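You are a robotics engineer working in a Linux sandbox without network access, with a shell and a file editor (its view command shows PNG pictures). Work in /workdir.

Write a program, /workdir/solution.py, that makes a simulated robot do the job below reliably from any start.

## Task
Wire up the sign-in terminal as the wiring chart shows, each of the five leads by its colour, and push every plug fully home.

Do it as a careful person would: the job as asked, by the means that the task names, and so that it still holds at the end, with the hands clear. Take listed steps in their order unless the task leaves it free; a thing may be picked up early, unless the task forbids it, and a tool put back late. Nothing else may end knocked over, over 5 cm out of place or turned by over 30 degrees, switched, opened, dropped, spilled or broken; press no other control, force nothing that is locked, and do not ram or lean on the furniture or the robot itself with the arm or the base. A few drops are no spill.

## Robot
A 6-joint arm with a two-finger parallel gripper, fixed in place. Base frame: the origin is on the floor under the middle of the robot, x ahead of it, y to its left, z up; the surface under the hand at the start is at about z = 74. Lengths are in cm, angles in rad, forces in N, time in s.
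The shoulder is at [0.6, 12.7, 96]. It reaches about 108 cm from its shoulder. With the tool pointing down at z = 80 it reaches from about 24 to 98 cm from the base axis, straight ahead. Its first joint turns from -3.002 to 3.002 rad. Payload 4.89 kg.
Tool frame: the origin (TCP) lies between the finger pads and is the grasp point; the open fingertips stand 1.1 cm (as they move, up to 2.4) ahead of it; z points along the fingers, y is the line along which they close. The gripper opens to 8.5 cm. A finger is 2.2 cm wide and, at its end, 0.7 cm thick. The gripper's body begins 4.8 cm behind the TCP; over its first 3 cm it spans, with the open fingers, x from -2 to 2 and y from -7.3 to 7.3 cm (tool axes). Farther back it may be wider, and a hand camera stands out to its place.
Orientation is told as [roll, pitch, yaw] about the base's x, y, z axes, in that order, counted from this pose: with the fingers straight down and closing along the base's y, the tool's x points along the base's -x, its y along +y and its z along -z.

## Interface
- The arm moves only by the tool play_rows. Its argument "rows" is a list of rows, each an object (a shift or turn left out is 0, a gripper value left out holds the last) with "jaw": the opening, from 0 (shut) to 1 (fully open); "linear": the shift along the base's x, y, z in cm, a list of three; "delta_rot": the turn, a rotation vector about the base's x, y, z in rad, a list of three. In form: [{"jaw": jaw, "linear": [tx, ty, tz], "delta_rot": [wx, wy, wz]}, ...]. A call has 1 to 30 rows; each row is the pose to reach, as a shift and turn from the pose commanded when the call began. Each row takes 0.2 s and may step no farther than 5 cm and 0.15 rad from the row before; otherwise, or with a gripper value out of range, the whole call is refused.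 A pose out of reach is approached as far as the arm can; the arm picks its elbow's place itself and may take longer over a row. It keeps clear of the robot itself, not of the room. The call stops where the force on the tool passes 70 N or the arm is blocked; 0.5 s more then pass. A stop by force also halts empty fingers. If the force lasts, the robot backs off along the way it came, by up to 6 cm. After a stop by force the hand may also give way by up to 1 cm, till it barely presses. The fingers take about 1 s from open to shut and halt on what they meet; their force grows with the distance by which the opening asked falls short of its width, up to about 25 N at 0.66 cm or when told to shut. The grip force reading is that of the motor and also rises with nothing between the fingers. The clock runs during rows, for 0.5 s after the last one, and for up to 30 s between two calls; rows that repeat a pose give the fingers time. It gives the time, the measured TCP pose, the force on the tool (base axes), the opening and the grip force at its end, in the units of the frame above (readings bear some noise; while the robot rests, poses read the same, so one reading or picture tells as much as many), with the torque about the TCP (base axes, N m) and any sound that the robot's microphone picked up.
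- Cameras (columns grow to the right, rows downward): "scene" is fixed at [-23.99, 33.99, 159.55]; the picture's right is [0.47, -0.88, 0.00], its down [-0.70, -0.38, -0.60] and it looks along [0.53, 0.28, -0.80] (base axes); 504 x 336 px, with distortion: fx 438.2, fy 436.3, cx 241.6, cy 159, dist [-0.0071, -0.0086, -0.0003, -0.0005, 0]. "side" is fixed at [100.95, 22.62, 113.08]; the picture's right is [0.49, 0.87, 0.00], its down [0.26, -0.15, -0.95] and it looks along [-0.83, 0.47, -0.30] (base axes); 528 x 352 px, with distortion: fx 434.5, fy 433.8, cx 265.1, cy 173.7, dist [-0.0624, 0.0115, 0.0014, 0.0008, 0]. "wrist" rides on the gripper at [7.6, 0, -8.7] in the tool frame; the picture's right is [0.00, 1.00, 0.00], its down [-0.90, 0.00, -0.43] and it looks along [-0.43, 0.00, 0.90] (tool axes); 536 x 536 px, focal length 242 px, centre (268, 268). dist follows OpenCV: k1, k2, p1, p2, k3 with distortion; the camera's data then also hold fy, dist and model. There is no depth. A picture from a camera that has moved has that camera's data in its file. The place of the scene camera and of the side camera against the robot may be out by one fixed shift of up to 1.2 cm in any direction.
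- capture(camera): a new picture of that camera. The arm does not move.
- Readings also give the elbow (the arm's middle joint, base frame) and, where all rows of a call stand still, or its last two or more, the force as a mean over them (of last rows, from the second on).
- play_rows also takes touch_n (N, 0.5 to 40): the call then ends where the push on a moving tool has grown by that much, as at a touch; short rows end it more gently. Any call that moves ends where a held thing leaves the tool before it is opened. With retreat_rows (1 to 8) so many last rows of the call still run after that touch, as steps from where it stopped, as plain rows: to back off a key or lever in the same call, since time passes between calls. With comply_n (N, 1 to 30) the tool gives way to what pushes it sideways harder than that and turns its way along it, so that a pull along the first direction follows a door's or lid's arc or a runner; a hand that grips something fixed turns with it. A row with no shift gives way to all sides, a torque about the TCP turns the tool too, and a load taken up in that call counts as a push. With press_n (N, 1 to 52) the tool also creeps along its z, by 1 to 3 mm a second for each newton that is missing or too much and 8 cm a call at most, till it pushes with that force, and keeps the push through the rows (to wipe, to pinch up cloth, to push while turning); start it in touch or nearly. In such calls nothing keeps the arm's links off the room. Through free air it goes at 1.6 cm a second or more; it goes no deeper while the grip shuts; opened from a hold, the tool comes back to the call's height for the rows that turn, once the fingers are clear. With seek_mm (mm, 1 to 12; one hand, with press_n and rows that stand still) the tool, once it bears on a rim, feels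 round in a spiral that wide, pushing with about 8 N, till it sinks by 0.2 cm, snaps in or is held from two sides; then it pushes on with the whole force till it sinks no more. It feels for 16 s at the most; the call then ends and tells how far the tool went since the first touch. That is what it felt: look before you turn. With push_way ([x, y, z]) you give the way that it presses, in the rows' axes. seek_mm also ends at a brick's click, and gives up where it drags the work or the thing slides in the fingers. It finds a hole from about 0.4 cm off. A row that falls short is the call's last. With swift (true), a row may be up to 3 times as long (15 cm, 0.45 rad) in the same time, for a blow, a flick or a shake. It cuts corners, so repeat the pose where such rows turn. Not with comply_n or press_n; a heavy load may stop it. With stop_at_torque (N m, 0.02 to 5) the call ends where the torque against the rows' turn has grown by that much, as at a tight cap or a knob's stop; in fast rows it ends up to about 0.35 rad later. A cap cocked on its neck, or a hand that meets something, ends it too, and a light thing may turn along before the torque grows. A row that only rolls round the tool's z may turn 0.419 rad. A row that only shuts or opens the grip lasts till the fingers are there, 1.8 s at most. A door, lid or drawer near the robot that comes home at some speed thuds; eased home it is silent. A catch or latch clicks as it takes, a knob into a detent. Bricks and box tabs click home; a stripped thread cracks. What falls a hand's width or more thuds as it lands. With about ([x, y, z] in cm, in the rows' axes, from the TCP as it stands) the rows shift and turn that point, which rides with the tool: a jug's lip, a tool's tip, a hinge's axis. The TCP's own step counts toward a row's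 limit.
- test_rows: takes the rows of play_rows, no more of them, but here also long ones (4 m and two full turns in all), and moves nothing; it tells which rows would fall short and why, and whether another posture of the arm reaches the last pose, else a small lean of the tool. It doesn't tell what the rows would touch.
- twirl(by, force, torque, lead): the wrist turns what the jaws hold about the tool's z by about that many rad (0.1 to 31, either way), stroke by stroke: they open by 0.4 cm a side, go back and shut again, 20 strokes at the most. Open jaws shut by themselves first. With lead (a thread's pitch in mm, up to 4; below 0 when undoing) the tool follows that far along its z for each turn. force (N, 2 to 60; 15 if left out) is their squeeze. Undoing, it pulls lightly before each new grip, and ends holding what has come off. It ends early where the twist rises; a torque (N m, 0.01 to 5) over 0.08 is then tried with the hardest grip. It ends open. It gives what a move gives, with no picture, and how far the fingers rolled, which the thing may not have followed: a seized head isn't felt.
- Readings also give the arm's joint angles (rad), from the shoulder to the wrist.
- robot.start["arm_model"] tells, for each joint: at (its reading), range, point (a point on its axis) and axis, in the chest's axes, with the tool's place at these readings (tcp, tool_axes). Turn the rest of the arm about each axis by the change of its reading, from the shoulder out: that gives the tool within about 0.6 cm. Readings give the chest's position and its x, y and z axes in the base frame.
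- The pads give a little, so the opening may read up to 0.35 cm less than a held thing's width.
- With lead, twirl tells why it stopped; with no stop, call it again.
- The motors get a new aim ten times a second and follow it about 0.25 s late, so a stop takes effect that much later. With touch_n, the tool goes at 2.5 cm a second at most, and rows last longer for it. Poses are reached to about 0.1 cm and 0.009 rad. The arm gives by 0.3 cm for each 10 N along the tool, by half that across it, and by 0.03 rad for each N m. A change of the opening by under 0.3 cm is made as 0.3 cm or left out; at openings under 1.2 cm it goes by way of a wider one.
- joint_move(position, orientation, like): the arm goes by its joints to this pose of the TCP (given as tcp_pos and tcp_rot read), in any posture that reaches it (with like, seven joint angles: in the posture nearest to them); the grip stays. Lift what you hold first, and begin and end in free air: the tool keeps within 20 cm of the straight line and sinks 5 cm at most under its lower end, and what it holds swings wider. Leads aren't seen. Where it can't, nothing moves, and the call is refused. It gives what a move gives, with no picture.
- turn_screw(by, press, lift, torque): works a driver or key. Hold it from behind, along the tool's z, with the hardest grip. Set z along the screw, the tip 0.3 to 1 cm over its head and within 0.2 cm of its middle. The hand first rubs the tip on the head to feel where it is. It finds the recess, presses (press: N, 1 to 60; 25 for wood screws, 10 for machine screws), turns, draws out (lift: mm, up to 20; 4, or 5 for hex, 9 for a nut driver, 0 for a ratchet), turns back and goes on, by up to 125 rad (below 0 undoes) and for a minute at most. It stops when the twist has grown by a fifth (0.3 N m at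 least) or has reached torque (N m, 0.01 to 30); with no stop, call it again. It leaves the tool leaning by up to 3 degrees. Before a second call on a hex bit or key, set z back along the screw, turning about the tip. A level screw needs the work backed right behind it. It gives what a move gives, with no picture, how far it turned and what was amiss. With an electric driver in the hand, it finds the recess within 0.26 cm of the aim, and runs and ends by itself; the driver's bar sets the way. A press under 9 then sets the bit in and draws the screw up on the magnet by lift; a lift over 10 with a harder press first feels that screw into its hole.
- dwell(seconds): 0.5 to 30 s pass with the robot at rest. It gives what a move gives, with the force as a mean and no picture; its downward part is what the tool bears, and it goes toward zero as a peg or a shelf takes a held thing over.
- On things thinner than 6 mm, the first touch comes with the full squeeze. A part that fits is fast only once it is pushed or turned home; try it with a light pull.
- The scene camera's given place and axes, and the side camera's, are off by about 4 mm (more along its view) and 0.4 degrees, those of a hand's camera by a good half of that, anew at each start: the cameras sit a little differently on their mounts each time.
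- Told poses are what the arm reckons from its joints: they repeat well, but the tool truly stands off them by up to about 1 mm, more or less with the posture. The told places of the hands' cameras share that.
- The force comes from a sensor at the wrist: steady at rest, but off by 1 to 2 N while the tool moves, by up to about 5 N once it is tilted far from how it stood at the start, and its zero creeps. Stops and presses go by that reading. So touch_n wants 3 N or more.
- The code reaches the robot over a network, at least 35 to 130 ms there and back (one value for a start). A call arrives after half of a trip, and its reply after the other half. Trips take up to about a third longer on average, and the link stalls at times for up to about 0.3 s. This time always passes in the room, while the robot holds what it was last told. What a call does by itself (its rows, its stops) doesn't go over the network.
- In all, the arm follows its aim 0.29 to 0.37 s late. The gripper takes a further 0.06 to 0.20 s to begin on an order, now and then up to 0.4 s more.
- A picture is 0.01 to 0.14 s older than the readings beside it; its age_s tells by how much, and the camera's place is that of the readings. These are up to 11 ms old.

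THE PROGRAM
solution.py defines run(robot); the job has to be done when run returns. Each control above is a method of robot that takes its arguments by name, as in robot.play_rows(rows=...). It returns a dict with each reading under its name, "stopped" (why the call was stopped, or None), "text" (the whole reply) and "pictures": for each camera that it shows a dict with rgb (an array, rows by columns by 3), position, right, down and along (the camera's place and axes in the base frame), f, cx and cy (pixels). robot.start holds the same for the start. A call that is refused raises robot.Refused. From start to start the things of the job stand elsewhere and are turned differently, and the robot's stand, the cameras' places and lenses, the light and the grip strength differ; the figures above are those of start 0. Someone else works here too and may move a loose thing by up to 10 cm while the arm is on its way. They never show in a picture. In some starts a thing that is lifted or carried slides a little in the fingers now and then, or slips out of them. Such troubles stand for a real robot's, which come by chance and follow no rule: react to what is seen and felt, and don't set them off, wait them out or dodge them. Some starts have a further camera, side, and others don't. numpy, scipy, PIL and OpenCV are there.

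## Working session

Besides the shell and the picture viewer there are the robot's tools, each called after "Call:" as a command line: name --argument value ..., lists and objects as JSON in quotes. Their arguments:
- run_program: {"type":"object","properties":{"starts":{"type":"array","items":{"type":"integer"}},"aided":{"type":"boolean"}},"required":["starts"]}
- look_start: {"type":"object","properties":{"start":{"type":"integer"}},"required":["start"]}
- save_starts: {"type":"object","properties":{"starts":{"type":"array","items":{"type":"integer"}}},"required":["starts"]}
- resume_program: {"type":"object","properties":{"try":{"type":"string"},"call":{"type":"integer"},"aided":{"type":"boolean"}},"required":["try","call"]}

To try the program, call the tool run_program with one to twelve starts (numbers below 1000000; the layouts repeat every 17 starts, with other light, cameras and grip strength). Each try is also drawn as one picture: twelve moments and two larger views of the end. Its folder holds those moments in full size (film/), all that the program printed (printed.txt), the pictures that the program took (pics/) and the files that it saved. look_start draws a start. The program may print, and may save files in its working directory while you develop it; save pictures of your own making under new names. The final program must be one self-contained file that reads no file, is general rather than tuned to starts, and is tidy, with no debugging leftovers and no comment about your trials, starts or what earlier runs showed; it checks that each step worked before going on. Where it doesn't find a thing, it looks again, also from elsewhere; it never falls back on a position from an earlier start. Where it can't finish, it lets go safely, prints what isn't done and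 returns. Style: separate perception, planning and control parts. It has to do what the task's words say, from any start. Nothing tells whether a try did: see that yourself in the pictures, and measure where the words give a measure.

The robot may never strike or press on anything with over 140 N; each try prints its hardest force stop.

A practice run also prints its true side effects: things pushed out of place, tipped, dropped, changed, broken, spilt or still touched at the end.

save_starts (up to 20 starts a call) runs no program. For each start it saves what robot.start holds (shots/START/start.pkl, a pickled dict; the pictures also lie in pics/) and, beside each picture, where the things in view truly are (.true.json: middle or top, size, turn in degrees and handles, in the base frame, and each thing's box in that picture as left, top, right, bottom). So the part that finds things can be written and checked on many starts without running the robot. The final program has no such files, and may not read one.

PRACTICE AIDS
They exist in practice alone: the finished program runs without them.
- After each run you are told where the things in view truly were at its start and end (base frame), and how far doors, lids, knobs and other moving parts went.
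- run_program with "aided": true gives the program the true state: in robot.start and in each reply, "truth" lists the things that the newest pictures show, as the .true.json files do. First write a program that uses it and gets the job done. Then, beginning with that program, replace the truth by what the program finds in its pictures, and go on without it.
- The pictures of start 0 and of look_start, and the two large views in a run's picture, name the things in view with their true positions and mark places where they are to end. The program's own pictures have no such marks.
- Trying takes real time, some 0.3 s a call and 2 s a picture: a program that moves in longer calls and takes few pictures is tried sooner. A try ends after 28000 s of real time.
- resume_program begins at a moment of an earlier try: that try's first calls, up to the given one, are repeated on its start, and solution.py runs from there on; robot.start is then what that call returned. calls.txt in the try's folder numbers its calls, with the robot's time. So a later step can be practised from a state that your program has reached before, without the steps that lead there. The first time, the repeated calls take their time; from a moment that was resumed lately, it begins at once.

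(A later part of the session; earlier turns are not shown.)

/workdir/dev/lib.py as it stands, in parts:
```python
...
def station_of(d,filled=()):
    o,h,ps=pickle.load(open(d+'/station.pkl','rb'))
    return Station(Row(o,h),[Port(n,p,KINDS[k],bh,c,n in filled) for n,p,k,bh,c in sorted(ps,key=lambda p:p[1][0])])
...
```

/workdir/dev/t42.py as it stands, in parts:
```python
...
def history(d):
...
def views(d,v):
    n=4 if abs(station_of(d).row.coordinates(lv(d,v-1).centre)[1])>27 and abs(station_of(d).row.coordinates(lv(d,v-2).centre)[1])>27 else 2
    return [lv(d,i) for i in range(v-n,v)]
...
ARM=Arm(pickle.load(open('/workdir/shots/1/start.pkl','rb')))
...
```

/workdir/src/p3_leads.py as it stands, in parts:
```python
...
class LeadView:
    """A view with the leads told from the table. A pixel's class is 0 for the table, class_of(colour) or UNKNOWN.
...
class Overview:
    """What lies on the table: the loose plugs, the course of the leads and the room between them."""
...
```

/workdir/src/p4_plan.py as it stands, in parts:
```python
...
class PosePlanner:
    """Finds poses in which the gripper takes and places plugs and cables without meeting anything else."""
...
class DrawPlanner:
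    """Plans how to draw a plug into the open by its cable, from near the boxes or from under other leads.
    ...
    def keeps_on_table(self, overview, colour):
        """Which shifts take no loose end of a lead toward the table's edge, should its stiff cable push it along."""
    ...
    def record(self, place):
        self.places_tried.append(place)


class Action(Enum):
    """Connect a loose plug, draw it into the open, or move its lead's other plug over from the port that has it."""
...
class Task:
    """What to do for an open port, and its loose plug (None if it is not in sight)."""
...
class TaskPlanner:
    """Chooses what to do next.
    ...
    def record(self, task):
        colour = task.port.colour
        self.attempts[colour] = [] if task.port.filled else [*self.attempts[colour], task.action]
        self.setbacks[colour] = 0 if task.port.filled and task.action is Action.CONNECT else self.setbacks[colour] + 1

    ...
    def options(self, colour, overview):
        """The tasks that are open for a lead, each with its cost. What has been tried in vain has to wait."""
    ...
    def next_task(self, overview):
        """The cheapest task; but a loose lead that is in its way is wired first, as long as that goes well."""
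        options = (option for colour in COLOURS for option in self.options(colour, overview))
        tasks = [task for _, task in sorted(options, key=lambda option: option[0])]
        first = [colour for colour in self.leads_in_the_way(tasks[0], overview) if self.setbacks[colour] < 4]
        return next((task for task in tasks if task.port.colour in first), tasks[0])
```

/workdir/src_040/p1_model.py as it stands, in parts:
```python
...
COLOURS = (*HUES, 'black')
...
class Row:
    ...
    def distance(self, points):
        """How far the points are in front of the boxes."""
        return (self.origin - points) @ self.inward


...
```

```bash
cd /workdir/dev && cat > t43.py <<'EOF'
from t42 import *
def work(d):
    cv2.setNumThreads(1)
    H=history(d); res=[]; st=station_of(d); P=PosePlanner(ARM,st); T=TaskPlanner(P); D=DrawPlanner(P)
    for i,t in enumerate(H[:30]):
        for q in st.ports: q.filled=q.name in t['filled']
        ov=Overview([LeadView(v,st) for v in views(d,t['v'])],st)
        opts=sorted((o for c in COLOURS for o in T.options(c,ov)),key=lambda o:o[0])
        task=T.next_task(ov); a={'DRAW':'DRAW','CONNECT':'connect','MOVE_OVER':'MOVE'}[task.action.name]
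        far=[(p.colour,round(float(st.row.distance(p.centre)),1),round(p.support,2)) for p in ov.plugs if st.row.distance(p.centre)>36]
        k=D.keeps_on_table(ov,t['colour'] if t['colour'] in COLOURS else task.port.colour)
        nxt=next((u for u in H[i+1:] if u['port']==t['port']),None)
        res.append((os.path.basename(d),t['v'],t['port'],t['act'],t['ok'],nxt and nxt['act'],'->',task.port.name,a,task is not opts[0][1] and (task.port,task.action)!=(opts[0][1].port,opts[0][1].action),far,float(np.mean(k))))
        port=[q for q in st.ports if q.name==t['port']][0]
        if i+1<len(H):
            for q in st.ports: q.filled=q.name in H[i+1]['filled']
        T.record(Task({'DRAW':Action.DRAW,'connect':Action.CONNECT,'MOVE':Action.MOVE_OVER}[t['act']],port,None))
    return res
if __name__=='__main__':
    ds=[d for n in ('033','040') for d in sorted(glob.glob(f'/workdir/runs/{n}_*')) if os.path.exists(d+'/station.pkl')]
    R=sum(Pool(4).map(work,ds,1),[]); pickle.dump(R,open('replay.pkl','wb'))
    diff=[r for r in R if (r[2],r[3])!=(r[7],r[8])]
    print(len(R),len(diff),sum(r[9] for r in R),'far',sum(bool(r[10]) for r in R),'restricted',np.mean([r[11] for r in R]),min(r[11] for r in R))
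    for r in diff: print(*r[:-1],'%.2f'%r[-1])
EOF
time python t43.py 2>&1 | cut -c1-150 | tail -130
```

```text
Still running in the background as job /tmp/bash_jobs.1000/3f69c52310bc (pid 17757).
```

```bash
cat /tmp/bash_jobs.1000/3f69c52310bc/stdout /tmp/bash_jobs.1000/3f69c52310bc/stderr
```

```text
481 105 69 far 16 restricted 0.9476567914067914 0.4895833333333333
033_start133 24 BADGE PRINTER connect True None -> DOOR CHIME connect True [] 0.95
033_start133 34 PRINTER DRAW False DRAW -> DOOR CHIME connect True [] 1.00
033_start133 39 PRINTER DRAW False DRAW -> DOOR CHIME connect True [] 1.00
033_start133 44 PRINTER DRAW False DRAW -> POWER DRAW True [] 0.95
033_start133 49 PRINTER DRAW False DRAW -> DOOR CHIME connect True [] 0.95
033_start133 54 PRINTER DRAW False connect -> DOOR CHIME connect True [] 0.84
033_start133 133 NET DRAW False DRAW -> CHIME DRAW True [] 1.00
033_start133 138 NET DRAW False connect -> CHIME DRAW True [] 1.00
033_start136 30 POWER DRAW False DRAW -> DOOR CHIME DRAW True [] 1.00
033_start136 35 POWER DRAW False connect -> DOOR CHIME connect True [] 1.00
033_start137 61 POWER DRAW False DRAW -> BADGE PRINTER connect True [] 1.00
033_start137 68 POWER DRAW False DRAW -> BADGE PRINTER DRAW True [] 0.88
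033_start137 120 NET DRAW False DRAW -> PRINTER connect True [] 0.95
033_start137 127 NET DRAW False DRAW -> PRINTER connect True [] 0.88
033_start137 132 NET DRAW False DRAW -> BADGE PRINTER connect True [] 0.79
033_start137 137 NET DRAW False MOVE -> BADGE PRINTER connect True [] 0.79
033_start137 162 NETWORK BOX DRAW False MOVE -> CARD READER DRAW True [] 0.95
033_start137 177 NET MOVE False MOVE -> CARD READER connect False [] 1.00
033_start137 184 NETWORK BOX DRAW False connect -> CARD READER connect False [('red', 43.6, np.float64(1.0))] 0.85
033_start137 191 NETWORK BOX connect False connect -> CARD READER connect False [('red', 43.6, np.float64(1.0))] 0.85
033_start139 98 CARD READER connect True None -> POWER PACK connect False [] 0.94
033_start140 92 POWER DRAW False connect -> CARD READER connect True [] 0.97
033_start141 49 POWER DRAW False DRAW -> BADGE PRINTER connect True [] 1.00
033_start141 54 POWER DRAW False DRAW -> BADGE PRINTER DRAW True [] 1.00
033_start141 59 POWER DRAW False DRAW -> BADGE PRINTER DRAW True [] 1.00
033_start141 64 POWER DRAW False DRAW -> CARD READER connect True [] 0.94
033_start141 69 POWER DRAW False DRAW -> CARD READER connect True [] 0.94
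033_start141 74 POWER DRAW False connect -> BADGE PRINTER DRAW True [] 1.00
033_start142 49 CHIME connect True None -> CHIME DRAW False [] 1.00
033_start142 57 POWER PACK DRAW False DRAW -> BADGE PRINTER connect True [] 1.00
033_start142 85 CARD READER connect True None -> POWER PACK connect False [] 0.88
033_start142 105 POWER PACK DRAW False connect -> POWER connect False [] 1.00
033_start142 112 POWER PACK connect True None -> BADGE PRINTER DRAW True [] 1.00
033_start143 35 POWER DRAW False DRAW -> DOOR CHIME connect True [] 1.00
033_start143 40 POWER DRAW False DRAW -> DOOR CHIME connect True [] 1.00
033_start143 89 READER DRAW False DRAW -> BADGE PRINTER connect True [] 1.00
033_start143 94 READER DRAW False connect -> NETWORK BOX connect True [] 1.00
033_start144 80 POWER PACK DRAW False DRAW -> POWER connect False [] 1.00
033_start144 85 CARD READER DRAW False connect -> POWER PACK connect False [] 0.95
033_start144 90 CARD READER connect True None -> POWER PACK connect False [] 0.92
033_start144 106 NETWORK BOX DRAW False DRAW -> POWER PACK connect False [] 0.90
033_start144 111 NETWORK BOX DRAW False connect -> POWER PACK connect False [] 0.90
033_start145 64 POWER PACK connect True None -> READER connect True [] 1.00
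033_start145 72 POWER DRAW False DRAW -> NETWORK BOX connect True [] 0.97
040_start137 51 POWER DRAW False connect -> BADGE PRINTER connect True [] 1.00
040_start147 62 POWER DRAW False DRAW -> BADGE PRINTER connect True [] 1.00
040_start147 136 POWER DRAW False connect -> POWER PACK connect False [] 0.90
040_start148 35 POWER DRAW False DRAW -> DOOR CHIME connect True [] 1.00
040_start148 40 POWER DRAW False DRAW -> DOOR CHIME connect True [] 1.00
040_start148 45 POWER DRAW False DRAW -> NET connect True [] 0.95
040_start148 59 POWER MOVE False None -> CHIME connect True [] 0.94
040_start148 71 POWER PACK DRAW False connect -> DOOR CHIME connect True [] 1.00
040_start148 78 NETWORK BOX connect True None -> BADGE PRINTER connect True [] 0.90
040_start148 94 BADGE PRINTER connect True None -> POWER PACK connect False [] 0.97
040_start148 104 PRINTER DRAW False DRAW -> CHIME DRAW True [] 1.00
040_start148 109 PRINTER DRAW False connect -> POWER PACK connect False [] 1.00
040_start148 122 DOOR CHIME DRAW False connect -> POWER PACK connect False [] 1.00
040_start148 127 CHIME connect True None -> POWER PACK connect False [] 0.99
040_start148 143 CARD READER connect True None -> POWER PACK connect False [] 0.90
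040_start149 67 READER DRAW False DRAW -> POWER DRAW True [] 1.00
040_start150 35 PRINTER DRAW False DRAW -> DOOR CHIME connect True [] 1.00
040_start150 40 PRINTER DRAW False DRAW -> DOOR CHIME connect True [] 1.00
040_start150 45 PRINTER DRAW False DRAW -> DOOR CHIME connect True [] 1.00
040_start150 50 PRINTER DRAW False DRAW -> DOOR CHIME connect True [] 0.94
040_start150 55 PRINTER DRAW False DRAW -> DOOR CHIME connect True [] 0.97
040_start150 62 PRINTER DRAW False MOVE -> DOOR CHIME connect False [('green', 40.2, np.float64(1.0))] 0.95
040_start150 69 POWER PACK connect True None -> DOOR CHIME connect False [('green', 40.3, np.float64(1.0))] 0.94
040_start150 79 POWER connect True None -> DOOR CHIME connect False [('green', 36.9, np.float64(1.0))] 0.97
040_start150 89 CARD READER connect True None -> DOOR CHIME connect False [('green', 36.9, np.float64(1.0))] 0.90
040_start150 99 READER connect True None -> DOOR CHIME connect False [('green', 36.9, np.float64(1.0))] 1.00
040_start150 109 DOOR CHIME DRAW False DRAW -> NET connect True [('green', 36.9, np.float64(1.0))] 0.58
040_start150 116 NET connect True None -> DOOR CHIME connect False [('green', 36.5, np.float64(1.0))] 0.82
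040_start150 143 DOOR CHIME connect False connect -> PRINTER connect False [] 0.50
040_start150 151 DOOR CHIME connect False DRAW -> PRINTER connect False [] 0.50
040_start150 159 DOOR CHIME DRAW False None -> PRINTER connect False [] 0.50
040_start150 166 CHIME DRAW False DRAW -> PRINTER connect False [] 0.82
040_start150 170 PRINTER MOVE False connect -> PRINTER connect False [] 0.82
040_start151 49 POWER DRAW False DRAW -> CARD READER connect True [] 1.00
040_start151 54 POWER DRAW False DRAW -> CARD READER connect True [] 1.00
040_start151 59 POWER DRAW False DRAW -> CARD READER connect True [] 1.00
040_start151 64 POWER DRAW False DRAW -> CARD READER connect True [] 1.00
040_start151 69 POWER DRAW False DRAW -> CARD READER connect True [] 1.00
040_start151 82 READER DRAW False DRAW -> POWER connect False [] 1.00
040_start151 87 READER DRAW False DRAW -> POWER connect False [] 1.00
040_start151 92 READER DRAW False DRAW -> POWER connect False [] 1.00
040_start151 99 READER DRAW False connect -> POWER connect False [] 1.00
040_start153 32 POWER DRAW False DRAW -> DOOR CHIME DRAW True [] 1.00
040_start153 39 POWER DRAW False DRAW -> BADGE PRINTER connect True [] 1.00
040_start154 22 POWER PACK DRAW False DRAW -> DOOR CHIME DRAW True [] 0.94
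040_start154 27 POWER connect True MOVE -> DOOR CHIME connect True [] 0.50
040_start154 35 POWER PACK DRAW False DRAW -> DOOR CHIME connect True [] 1.00
040_start154 40 POWER PACK DRAW False DRAW -> DOOR CHIME connect True [] 1.00
040_start154 45 POWER PACK DRAW False DRAW -> DOOR CHIME connect True [] 1.00
040_start154 52 POWER PACK DRAW False DRAW -> CHIME DRAW True [] 1.00
040_start154 57 POWER PACK DRAW False DRAW -> BADGE PRINTER DRAW True [] 1.00
040_start154 62 POWER PACK DRAW False DRAW -> CHIME DRAW True [] 1.00
040_start154 67 POWER PACK DRAW False MOVE -> CHIME DRAW True [] 1.00
040_start154 72 DOOR CHIME connect True None -> POWER PACK connect False [] 0.97
040_start154 80 CHIME DRAW False connect -> POWER PACK connect False [] 0.95
040_start154 93 NETWORK BOX connect True None -> POWER PACK MOVE False [] 1.00
040_start154 111 BADGE PRINTER connect True None -> POWER PACK MOVE False [] 0.88
040_start154 137 CARD READER connect True None -> POWER PACK MOVE False [] 0.80
040_start155 56 POWER DRAW False DRAW -> NETWORK BOX connect True [] 1.00
040_start156 70 NET DRAW False DRAW -> POWER connect True [] 1.00
040_start157 27 POWER PACK connect True None -> BADGE PRINTER connect True [] 1.00

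real	11m29.691s
user	21m39.425s
sys	0m44.500s
```

Call:
run_program --starts '[158,159,160,161,163,165,166,167,168,169,170,171]'

```text
start 158: the program ran to its end; ended at 938 s after 607 calls; force stops 0; side effects: none; picture: runs/041_start158/film.png
truly, at the start (base frame, cm): blue lead middle [29.1, 54.6, 74.2]; blue plug middle [51.2, 56.4, 74.6], turned -84.0 degrees; blue plug middle [7.0, 53.4, 74.6], turned 91.0 degrees; red lead middle [47.1, 49.8, 74.2]; red plug middle [25.0, 51.1, 74.6], turned 87.0 degrees; red plug middle [69.2, 48.5, 74.6], turned -93.0 degrees; green lead middle [38.2, 62.0, 74.2]; green plug middle [60.6, 61.9, 74.6], turned -90.0 degrees; green plug middle [15.8, 62.1, 74.6], turned 90.0 degrees; yellow lead middle [38.6, 44.5, 74.2]; yellow plug middle [16.9, 49.8, 74.6], turned 76.0 degrees; yellow plug middle [60.3, 39.2, 74.6], turned -104.0 degrees; black lead middle [42.9, 54.4, 74.3]; black plug middle [65.0, 54.4, 74.6], turned -90.0 degrees; black plug middle [21.2, 56.7, 74.7], turned 72.0 degrees
truly, at the end (base frame, cm): blue lead middle [16.3, 55.3, 75.3]; blue plug middle [26.4, 65.5, 77.0], turned 0.0 degrees; blue plug middle [4.5, 65.5, 77.0], turned 0.0 degrees; red lead middle [25.8, 54.6, 75.4]; red plug middle [16.5, 65.5, 77.0], turned 0.0 degrees; red plug middle [31.3, 65.5, 77.0], turned 0.0 degrees; green lead middle [45.7, 54.5, 75.3]; green plug middle [54.3, 65.8, 77.0], turned 0.0 degrees; green plug middle [36.0, 65.8, 77.0], turned 0.0 degrees; yellow lead middle [51.2, 54.9, 75.5]; yellow plug middle [40.8, 65.7, 77.0], turned 0.0 degrees; yellow plug middle [62.8, 65.7, 77.0], turned 0.0 degrees; black lead middle [57.0, 56.0, 75.2]; black plug middle [71.3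, 65.5, 77.0], turned -1.0 degrees; black plug middle [45.6, 65.5, 77.0], turned 0.0 degrees; wiring chart middle [36.0, 86.6, 88.7], turned 5.0 degrees

start 159: the program ran to its end; ended at 1136 s after 658 calls; force stops 0; side effects: none; picture: runs/041_start159/film.png
truly, at the start (base frame, cm): blue lead middle [22.1, 54.3, 74.2]; blue plug middle [44.2, 55.9, 74.6], turned -86.0 degrees; blue plug middle [0.0, 52.8, 74.6], turned 94.0 degrees; red lead middle [34.8, 44.7, 74.2]; red plug middle [13.3, 49.2, 74.6], turned 72.0 degrees; red plug middle [56.5, 40.3, 74.6], turned -102.0 degrees; green lead middle [36.4, 63.0, 74.2]; green plug middle [58.7, 63.5, 74.6], turned -91.0 degrees; green plug middle [14.1, 60.8, 74.6], turned 98.0 degrees; yellow lead middle [42.3, 49.7, 74.2]; yellow plug middle [20.0, 50.7, 74.6], turned 81.0 degrees; yellow plug middle [64.6, 49.8, 74.6], turned -90.0 degrees; black lead middle [25.7, 63.7, 74.3]; black plug middle [46.9, 58.7, 74.6], turned -114.0 degrees; black plug middle [3.6, 65.0, 74.6], turned 88.0 degrees
truly, at the end (base frame, cm): blue lead middle [15.4, 54.9, 75.2]; blue plug middle [26.4, 65.5, 77.0], turned 0.0 degrees; blue plug middle [4.5, 65.5, 76.9], turned 0.0 degrees; red lead middle [23.1, 54.2, 75.4]; red plug middle [16.5, 65.5, 77.0], turned 0.0 degrees; red plug middle [31.2, 65.6, 77.0], turned 0.0 degrees; green lead middle [48.7, 57.6, 75.8]; green plug middle [36.0, 65.8, 77.0], turned 0.0 degrees; green plug middle [54.3, 65.8, 77.0], turned 0.0 degrees; yellow lead middle [51.6, 54.9, 75.4]; yellow plug middle [40.8, 65.8, 77.0], turned 0.0 degrees; yellow plug middle [62.8, 65.7, 77.0], turned 0.0 degrees; black lead middle [57.6, 55.8, 75.2]; black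 plug middle [71.3, 65.6, 77.0], turned 0.0 degrees; black plug middle [45.6, 65.6, 77.0], turned 0.0 degrees; wiring chart middle [35.1, 87.0, 88.7], turned 3.0 degrees

start 160: the program ran to its end; ended at 2586 s after 1632 calls; force stops 0; side effects: none; picture: runs/041_start160/film.png
truly, at the start (base frame, cm): blue lead middle [36.5, 55.0, 74.3]; blue plug middle [58.5, 57.5, 74.6], turned -83.0 degrees; blue plug middle [14.4, 52.9, 74.6], turned 96.0 degrees; red lead middle [48.1, 56.7, 74.2]; red plug middle [27.1, 51.2, 74.6], turned 91.0 degrees; red plug middle [69.3, 62.3, 74.6], turned -79.0 degrees; green lead middle [32.0, 66.0, 74.2]; green plug middle [54.1, 68.2, 74.6], turned -89.0 degrees; green plug middle [9.9, 64.7, 74.6], turned 87.0 degrees; yellow lead middle [58.0, 55.7, 74.3]; yellow plug middle [35.8, 56.8, 74.7], turned 84.0 degrees; yellow plug middle [80.4, 55.2, 74.6], turned -92.0 degrees; black lead middle [30.2, 68.7, 74.3]; black plug middle [51.7, 64.1, 74.6], turned -103.0 degrees; black plug middle [8.3, 68.5, 74.6], turned 102.0 degrees
truly, at the end (base frame, cm): blue lead middle [20.7, 59.9, 75.3]; blue plug middle [31.4, 70.6, 77.0], turned 0.0 degrees; blue plug middle [9.5, 70.5, 77.0], turned 0.0 degrees; red lead middle [26.0, 59.9, 75.4]; red plug middle [21.5, 70.6, 77.0], turned 0.0 degrees; red plug middle [36.2, 70.6, 77.0], turned 0.0 degrees; green lead middle [49.6, 59.5, 75.5]; green plug middle [59.3, 70.8, 77.0], turned 0.0 degrees; green plug middle [41.0, 70.8, 77.0], turned 0.0 degrees; yellow lead middle [56.1, 60.0, 75.3]; yellow plug middle [45.8, 70.8, 77.0], turned 0.0 degrees; yellow plug middle [67.8, 70.8, 77.0], turned 0.0 degrees; black lead middle [64.1,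 64.2, 76.0]; black plug middle [50.6, 70.6, 77.0], turned 1.0 degrees; black plug middle [76.3, 70.6, 77.0], turned 0.0 degrees; wiring chart middle [42.1, 93.0, 88.7], turned -2.0 degrees

start 161: the program ran to its end; ended at 991 s after 615 calls; force stops 0; side effects: none; picture: runs/041_start161/film.png
truly, at the start (base frame, cm): blue lead middle [22.2, 55.1, 74.2]; blue plug middle [44.3, 54.1, 74.6], turned -92.0 degrees; blue plug middle [0.1, 56.1, 74.6], turned 87.0 degrees; red lead middle [34.5, 49.0, 74.3]; red plug middle [12.9, 48.2, 74.6], turned 111.0 degrees; red plug middle [56.3, 45.9, 74.6], turned -90.0 degrees; green lead middle [20.4, 60.1, 74.2]; green plug middle [42.8, 60.4, 74.6], turned -89.0 degrees; green plug middle [-2.0, 59.8, 74.6], turned 91.0 degrees; yellow lead middle [27.2, 45.5, 74.2]; yellow plug middle [5.2, 42.0, 74.6], turned 99.0 degrees; yellow plug middle [49.2, 48.8, 74.6], turned -87.0 degrees; black lead middle [31.3, 63.1, 74.2]; black plug middle [53.4, 61.9, 74.6], turned -93.0 degrees; black plug middle [9.1, 64.2, 74.6], turned 87.0 degrees
truly, at the end (base frame, cm): blue lead middle [10.5, 54.9, 75.3]; blue plug middle [21.4, 65.5, 77.0], turned 0.0 degrees; blue plug middle [-0.5, 65.5, 77.0], turned 0.0 degrees; red lead middle [18.6, 54.2, 75.4]; red plug middle [11.5, 65.5, 77.0], turned 0.0 degrees; red plug middle [26.2, 65.5, 77.0], turned 0.0 degrees; green lead middle [40.1, 55.2, 75.2]; green plug middle [49.3, 65.8, 77.0], turned 1.0 degrees; green plug middle [31.0, 65.8, 77.0], turned 0.0 degrees; yellow lead middle [46.6, 54.9, 75.4]; yellow plug middle [35.8, 65.7, 77.0], turned 0.0 degrees; yellow plug middle [57.8, 65.7, 77.0], turned 0.0 degrees; black lead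 middle [53.2, 55.6, 75.4]; black plug middle [66.3, 65.5, 77.0], turned 0.0 degrees; black plug middle [40.6, 65.6, 77.0], turned 0.0 degrees; wiring chart middle [38.7, 89.8, 88.7], turned 1.0 degrees

start 163: the program ran to its end; ended at 1139 s after 714 calls; force stops 0; side effects: none; picture: runs/041_start163/film.png
truly, at the start (base frame, cm): blue lead middle [31.0, 66.2, 74.2]; blue plug middle [53.0, 63.9, 74.6], turned -95.0 degrees; blue plug middle [9.1, 69.4, 74.6], turned 74.0 degrees; red lead middle [35.2, 51.2, 74.2]; red plug middle [13.7, 45.6, 74.6], turned 105.0 degrees; red plug middle [56.6, 56.8, 74.6], turned -75.0 degrees; green lead middle [32.8, 72.0, 74.2]; green plug middle [55.2, 71.0, 74.6], turned -93.0 degrees; green plug middle [10.4, 73.0, 74.6], turned 87.0 degrees; yellow lead middle [46.0, 61.2, 74.2]; yellow plug middle [23.7, 60.0, 74.6], turned 94.0 degrees; yellow plug middle [68.4, 62.7, 74.6], turned -85.0 degrees; black lead middle [41.4, 68.3, 74.2]; black plug middle [63.5, 67.8, 74.6], turned -91.0 degrees; black plug middle [19.2, 68.8, 74.6], turned 89.0 degrees
truly, at the end (base frame, cm): blue lead middle [15.2, 64.9, 75.3]; blue plug middle [26.4, 75.5, 77.0], turned 0.0 degrees; blue plug middle [4.6, 75.5, 77.0], turned 0.0 degrees; red lead middle [23.2, 64.2, 75.4]; red plug middle [16.5, 75.5, 77.0], turned 0.0 degrees; red plug middle [31.2, 75.5, 77.0], turned 0.0 degrees; green lead middle [44.2, 64.5, 75.3]; green plug middle [54.3, 75.8, 77.0], turned 0.0 degrees; green plug middle [36.0, 75.8, 77.0], turned 0.0 degrees; yellow lead middle [51.3, 64.9, 75.4]; yellow plug middle [40.8, 75.7, 77.0], turned 0.0 degrees; yellow plug middle [62.9, 75.7, 77.0], turned 0.0 degrees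; black lead middle [57.3, 66.3, 75.3]; black plug middle [71.3, 75.5, 77.0], turned 0.0 degrees; black plug middle [45.6, 75.5, 77.0], turned -1.0 degrees; wiring chart middle [30.4, 98.2, 88.7], turned 5.0 degrees

start 165: the program ran to its end; ended at 954 s after 619 calls; force stops 0; side effects: none; picture: runs/041_start165/film.png
truly, at the start (base frame, cm): blue lead middle [25.9, 60.0, 74.4]; blue plug middle [47.7, 63.4, 74.6], turned -81.0 degrees; blue plug middle [4.0, 56.7, 74.6], turned 99.0 degrees; red lead middle [37.4, 50.9, 74.2]; red plug middle [15.3, 52.3, 74.6], turned 87.0 degrees; red plug middle [59.5, 49.6, 74.6], turned -94.0 degrees; green lead middle [31.7, 72.2, 74.2]; green plug middle [54.0, 70.3, 74.6], turned -93.0 degrees; green plug middle [9.4, 73.3, 74.6], turned 88.0 degrees; yellow lead middle [44.0, 64.8, 74.3]; yellow plug middle [22.4, 58.9, 74.8], turned 107.0 degrees; yellow plug middle [65.7, 70.0, 74.6], turned -76.0 degrees; black lead middle [31.8, 71.5, 74.3]; black plug middle [53.4, 74.5, 74.6], turned -94.0 degrees; black plug middle [10.2, 68.1, 74.6], turned 92.0 degrees
truly, at the end (base frame, cm): blue lead middle [10.4, 64.9, 75.3]; blue plug middle [21.5, 75.5, 77.0], turned 0.0 degrees; blue plug middle [-0.5, 75.5, 77.0], turned 0.0 degrees; red lead middle [18.1, 64.2, 75.4]; red plug middle [11.5, 75.5, 77.0], turned 0.0 degrees; red plug middle [26.3, 75.5, 77.0], turned 0.0 degrees; green lead middle [41.7, 64.9, 75.5]; green plug middle [49.3, 75.8, 77.0], turned 0.0 degrees; green plug middle [31.0, 75.8, 77.0], turned 0.0 degrees; yellow lead middle [45.0, 65.8, 75.4]; yellow plug middle [35.8, 75.7, 77.0], turned 0.0 degrees; yellow plug middle [57.8, 75.7, 77.0], turned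 0.0 degrees; black lead middle [51.9, 68.3, 76.4]; black plug middle [66.3, 75.5, 77.0], turned 0.0 degrees; black plug middle [40.6, 75.6, 77.0], turned 0.0 degrees; wiring chart middle [25.5, 97.2, 88.7], turned 1.0 degrees

start 166: the program ran to its end; ended at 1525 s after 1048 calls; force stops 0; side effects: none; picture: runs/041_start166/film.png
truly, at the start (base frame, cm): blue lead middle [26.7, 55.0, 74.3]; blue plug middle [48.8, 52.9, 74.6], turned -93.0 degrees; blue plug middle [4.8, 57.9, 74.6], turned 84.0 degrees; red lead middle [36.4, 54.7, 74.2]; red plug middle [15.1, 49.9, 74.6], turned 96.0 degrees; red plug middle [57.7, 59.5, 74.6], turned -89.0 degrees; green lead middle [42.8, 62.3, 74.2]; green plug middle [65.2, 60.8, 74.6], turned -94.0 degrees; green plug middle [20.5, 63.7, 74.6], turned 86.0 degrees; yellow lead middle [47.3, 50.3, 74.2]; yellow plug middle [24.9, 49.6, 74.6], turned 92.0 degrees; yellow plug middle [69.6, 51.0, 74.6], turned -88.0 degrees; black lead middle [41.5, 59.2, 74.5]; black plug middle [62.2, 52.2, 74.6], turned -106.0 degrees; black plug middle [20.6, 58.4, 74.6], turned 120.0 degrees
truly, at the end (base frame, cm): blue lead middle [15.9, 55.5, 75.1]; blue plug middle [26.4, 65.5, 77.0], turned 0.0 degrees; blue plug middle [4.5, 65.5, 77.0], turned 0.0 degrees; red lead middle [22.2, 54.5, 75.4]; red plug middle [16.5, 65.5, 77.0], turned 0.0 degrees; red plug middle [31.2, 65.5, 77.0], turned 0.0 degrees; green lead middle [45.2, 54.5, 75.4]; green plug middle [54.3, 65.8, 77.0], turned 0.0 degrees; green plug middle [36.0, 65.8, 77.0], turned 0.0 degrees; yellow lead middle [49.0, 55.9, 75.4]; yellow plug middle [40.8, 65.7, 77.0], turned -2.0 degrees; yellow plug middle [62.8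, 65.7, 77.0], turned 0.0 degrees; black lead middle [57.9, 55.6, 75.2]; black plug middle [71.3, 65.5, 77.0], turned 0.0 degrees; black plug middle [45.6, 65.6, 77.0], turned 0.0 degrees; wiring chart middle [34.3, 87.8, 88.7], turned 6.0 degrees

start 167: the program ran to its end; ended at 3083 s after 2169 calls; force stops 0; side effects: none; picture: runs/041_start167/film.png
truly, at the start (base frame, cm): blue lead middle [33.7, 58.5, 74.2]; blue plug middle [55.8, 56.1, 74.6], turned -95.0 degrees; blue plug middle [11.8, 61.3, 74.6], turned 83.0 degrees; red lead middle [57.4, 49.9, 74.3]; red plug middle [36.0, 44.5, 74.6], turned 102.0 degrees; red plug middle [79.1, 52.4, 74.6], turned -90.0 degrees; green lead middle [48.0, 62.1, 74.2]; green plug middle [70.3, 61.1, 74.6], turned -93.0 degrees; green plug middle [25.6, 63.1, 74.6], turned 87.0 degrees; yellow lead middle [57.0, 48.0, 74.2]; yellow plug middle [34.8, 49.3, 74.6], turned 95.0 degrees; yellow plug middle [79.3, 45.5, 74.6], turned -95.0 degrees; black lead middle [46.8, 54.6, 74.2]; black plug middle [69.0, 53.9, 74.6], turned -93.0 degrees; black plug middle [24.6, 55.5, 74.6], turned 88.0 degrees
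truly, at the end (base frame, cm): blue lead middle [24.5, 55.6, 75.0]; blue plug middle [36.4, 65.5, 77.0], turned 0.0 degrees; blue plug middle [14.5, 65.5, 77.0], turned 0.0 degrees; red lead middle [33.7, 54.2, 75.5]; red plug middle [26.5, 65.5, 77.0], turned 0.0 degrees; red plug middle [41.2, 65.5, 77.1], turned 0.0 degrees; green lead middle [55.7, 54.6, 75.6]; green plug middle [46.0, 65.8, 77.0], turned 180.0 degrees; green plug middle [64.3, 65.8, 77.0], turned 0.0 degrees; yellow lead middle [61.4, 54.9, 75.4]; yellow plug middle [50.8, 65.7, 77.0], turned 0.0 degrees; yellow plug middle [72.9, 65.7, 77.0], turned 0.0 degrees; black lead middle [67.7, 55.6, 75.3]; black plug middle [81.3, 65.5, 77.0], turned 0.0 degrees; black plug middle [55.6, 65.5, 77.0], turned 0.0 degrees; wiring chart middle [51.3, 89.1, 88.7], turned 0.0 degrees

start 168: the program ran to its end; ended at 1377 s after 932 calls; force stops 0; side effects: none; picture: runs/041_start168/film.png
truly, at the start (base frame, cm): blue lead middle [26.7, 52.1, 74.2]; blue plug middle [48.5, 55.7, 74.6], turned -81.0 degrees; blue plug middle [4.8, 48.5, 74.6], turned 99.0 degrees; red lead middle [50.5, 58.7, 74.4]; red plug middle [28.4, 60.2, 74.6], turned 93.0 degrees; red plug middle [72.6, 57.3, 74.6], turned -92.0 degrees; green lead middle [39.5, 61.3, 74.2]; green plug middle [61.9, 60.8, 74.6], turned -91.0 degrees; green plug middle [17.1, 61.4, 74.6], turned 93.0 degrees; yellow lead middle [54.3, 50.1, 74.2]; yellow plug middle [31.9, 51.4, 74.6], turned 87.0 degrees; yellow plug middle [76.6, 48.8, 74.6], turned -93.0 degrees; black lead middle [31.7, 59.0, 74.3]; black plug middle [53.6, 59.3, 74.6], turned -97.0 degrees; black plug middle [9.7, 57.6, 74.6], turned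 92.0 degrees
truly, at the end (base frame, cm): blue lead middle [19.8, 54.9, 75.4]; blue plug middle [31.4, 65.5, 77.0], turned 0.0 degrees; blue plug middle [9.5, 65.5, 77.0], turned 0.0 degrees; red lead middle [28.0, 54.9, 75.3]; red plug middle [21.6, 65.5, 77.0], turned 0.0 degrees; red plug middle [36.2, 65.5, 77.0], turned 0.0 degrees; green lead middle [49.6, 54.4, 75.4]; green plug middle [59.3, 65.8, 77.0], turned 0.0 degrees; green plug middle [41.0, 65.7, 77.0], turned 0.0 degrees; yellow lead middle [57.1, 54.9, 75.4]; yellow plug middle [45.8, 65.7, 77.0], turned 0.0 degrees; yellow plug middle [67.8, 65.7, 77.0], turned 0.0 degrees; black lead middle [63.1, 55.9, 75.4]; black plug middle [76.3, 65.5, 77.0], turned 0.0 degrees; black plug middle [50.6, 65.6, 77.0], turned 0.0 degrees; wiring chart middle [45.7, 88.2, 88.7], turned 4.0 degrees

start 169: the program ran to its end; ended at 1051 s after 654 calls; force stops 0; side effects: none; picture: runs/041_start169/film.png
truly, at the start (base frame, cm): blue lead middle [41.9, 64.8, 74.2]; blue plug middle [63.7, 68.4, 74.6], turned -80.0 degrees; blue plug middle [20.1, 61.3, 74.6], turned 97.0 degrees; red lead middle [40.4, 51.4, 74.2]; red plug middle [18.5, 54.9, 74.6], turned 81.0 degrees; red plug middle [62.2, 48.0, 74.6], turned -99.0 degrees; green lead middle [27.6, 73.8, 74.2]; green plug middle [49.9, 71.8, 74.6], turned -95.0 degrees; green plug middle [5.3, 75.9, 74.6], turned 85.0 degrees; yellow lead middle [50.0, 62.4, 74.2]; yellow plug middle [28.1, 58.4, 74.6], turned 101.0 degrees; yellow plug middle [72.0, 66.5, 74.6], turned -79.0 degrees; black lead middle [37.3, 63.8, 74.4]; black plug middle [59.0, 62.8, 74.6], turned -72.0 degrees; black plug middle [15.5, 66.0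, 74.6], turned 99.0 degrees
truly, at the end (base frame, cm): blue lead middle [15.6, 64.9, 75.3]; blue plug middle [26.4, 75.5, 77.0], turned 0.0 degrees; blue plug middle [4.5, 75.5, 77.0], turned 0.0 degrees; red lead middle [23.1, 64.2, 75.4]; red plug middle [16.5, 75.5, 77.0], turned 0.0 degrees; red plug middle [31.3, 75.5, 77.0], turned 0.0 degrees; green lead middle [44.6, 64.7, 75.3]; green plug middle [54.3, 75.8, 77.0], turned 0.0 degrees; green plug middle [36.0, 75.8, 77.0], turned 0.0 degrees; yellow lead middle [51.0, 65.0, 75.4]; yellow plug middle [40.9, 75.7, 77.0], turned 0.0 degrees; yellow plug middle [62.9, 75.7, 77.0], turned 0.0 degrees; black lead middle [58.6, 65.6, 75.5]; black plug middle [71.3, 75.5, 77.0], turned 0.0 degrees; black plug middle [45.6, 75.6, 77.0], turned 0.0 degrees; wiring chart middle [32.3, 98.4, 88.7], turned 4.0 degrees

start 170: the program ran to its end; ended at 1178 s after 727 calls; force stops 0; side effects: none; picture: runs/041_start170/film.png
truly, at the start (base frame, cm): blue lead middle [12.9, 71.0, 74.3]; blue plug middle [33.2, 63.8, 74.6], turned -115.0 degrees; blue plug middle [-8.6, 74.2, 74.6], turned 77.0 degrees; red lead middle [37.7, 58.5, 74.2]; red plug middle [16.1, 53.3, 74.6], turned 104.0 degrees; red plug middle [59.1, 64.1, 74.6], turned -69.0 degrees; green lead middle [23.4, 71.6, 74.4]; green plug middle [45.5, 72.3, 74.6], turned -89.0 degrees; green plug middle [3.2, 63.9, 74.7], turned 132.0 degrees; yellow lead middle [28.5, 61.6, 74.2]; yellow plug middle [6.2, 60.0, 74.6], turned 94.0 degrees; yellow plug middle [50.8, 63.7, 74.6], turned -83.0 degrees; black lead middle [25.7, 67.7, 74.2]; black plug middle [47.7, 67.1, 74.6], turned -91.0 degrees; black plug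 middle [3.5, 68.2, 74.6], turned 87.0 degrees
truly, at the end (base frame, cm): blue lead middle [5.5, 65.4, 75.3]; blue plug middle [16.4, 75.5, 77.0], turned 0.0 degrees; blue plug middle [-5.5, 75.5, 77.0], turned 0.0 degrees; red lead middle [16.4, 64.8, 75.4]; red plug middle [6.5, 75.5, 77.0], turned 0.0 degrees; red plug middle [21.2, 75.5, 77.0], turned 0.0 degrees; green lead middle [36.1, 64.7, 75.3]; green plug middle [44.3, 75.8, 77.0], turned 0.0 degrees; green plug middle [26.0, 75.8, 77.0], turned 0.0 degrees; yellow lead middle [41.0, 64.9, 75.5]; yellow plug middle [30.8, 75.7, 77.0], turned 0.0 degrees; yellow plug middle [52.8, 75.7, 77.0], turned 0.0 degrees; black lead middle [47.6, 65.7, 75.2]; black plug middle [61.3, 75.5, 77.0], turned 0.0 degrees; black plug middle [35.6, 75.6, 77.0], turned 0.0 degrees; wiring chart middle [22.5, 97.0, 88.7], turned 3.0 degrees

start 171: the program ran to its end; ended at 984 s after 606 calls; force stops 0; side effects: none; picture: runs/041_start171/film.png
truly, at the start (base frame, cm): blue lead middle [21.5, 50.4, 74.2]; blue plug middle [42.7, 55.3, 74.6], turned -87.0 degrees; blue plug middle [0.5, 43.9, 74.6], turned 103.0 degrees; red lead middle [29.2, 44.7, 74.2]; red plug middle [7.1, 44.0, 74.6], turned 92.0 degrees; red plug middle [51.4, 45.5, 74.6], turned -88.0 degrees; green lead middle [37.2, 60.4, 74.2]; green plug middle [59.3, 56.7, 74.6], turned -99.0 degrees; green plug middle [15.1, 64.1, 74.6], turned 80.0 degrees; yellow lead middle [35.9, 49.1, 74.3]; yellow plug middle [14.2, 51.4, 74.7], turned 72.0 degrees; yellow plug middle [58.1, 50.6, 74.6], turned -87.0 degrees; black lead middle [17.3, 60.0, 74.2]; black plug middle [39.4, 59.0, 74.6], turned -93.0 degrees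; black plug middle [-4.9, 61.0, 74.6], turned 87.0 degrees
truly, at the end (base frame, cm): blue lead middle [10.4, 54.9, 75.4]; blue plug middle [21.4, 65.5, 77.0], turned 0.0 degrees; blue plug middle [-0.5, 65.6, 77.0], turned 0.0 degrees; red lead middle [18.5, 54.2, 75.3]; red plug middle [11.5, 65.5, 77.0], turned 0.0 degrees; red plug middle [26.2, 65.5, 77.0], turned 0.0 degrees; green lead middle [38.6, 54.6, 75.3]; green plug middle [49.3, 65.8, 77.0], turned 0.0 degrees; green plug middle [31.0, 65.8, 77.0], turned 0.0 degrees; yellow lead middle [46.3, 54.9, 75.5]; yellow plug middle [35.8, 65.7, 77.0], turned 0.0 degrees; yellow plug middle [57.8, 65.7, 77.0], turned 0.0 degrees; black lead middle [52.8, 55.7, 75.2]; black plug middle [66.3, 65.5, 77.0], turned 0.0 degrees; black plug middle [40.6, 65.6, 77.0], turned 0.0 degrees; wiring chart middle [23.5, 88.5, 88.7], turned 1.0 degrees
```

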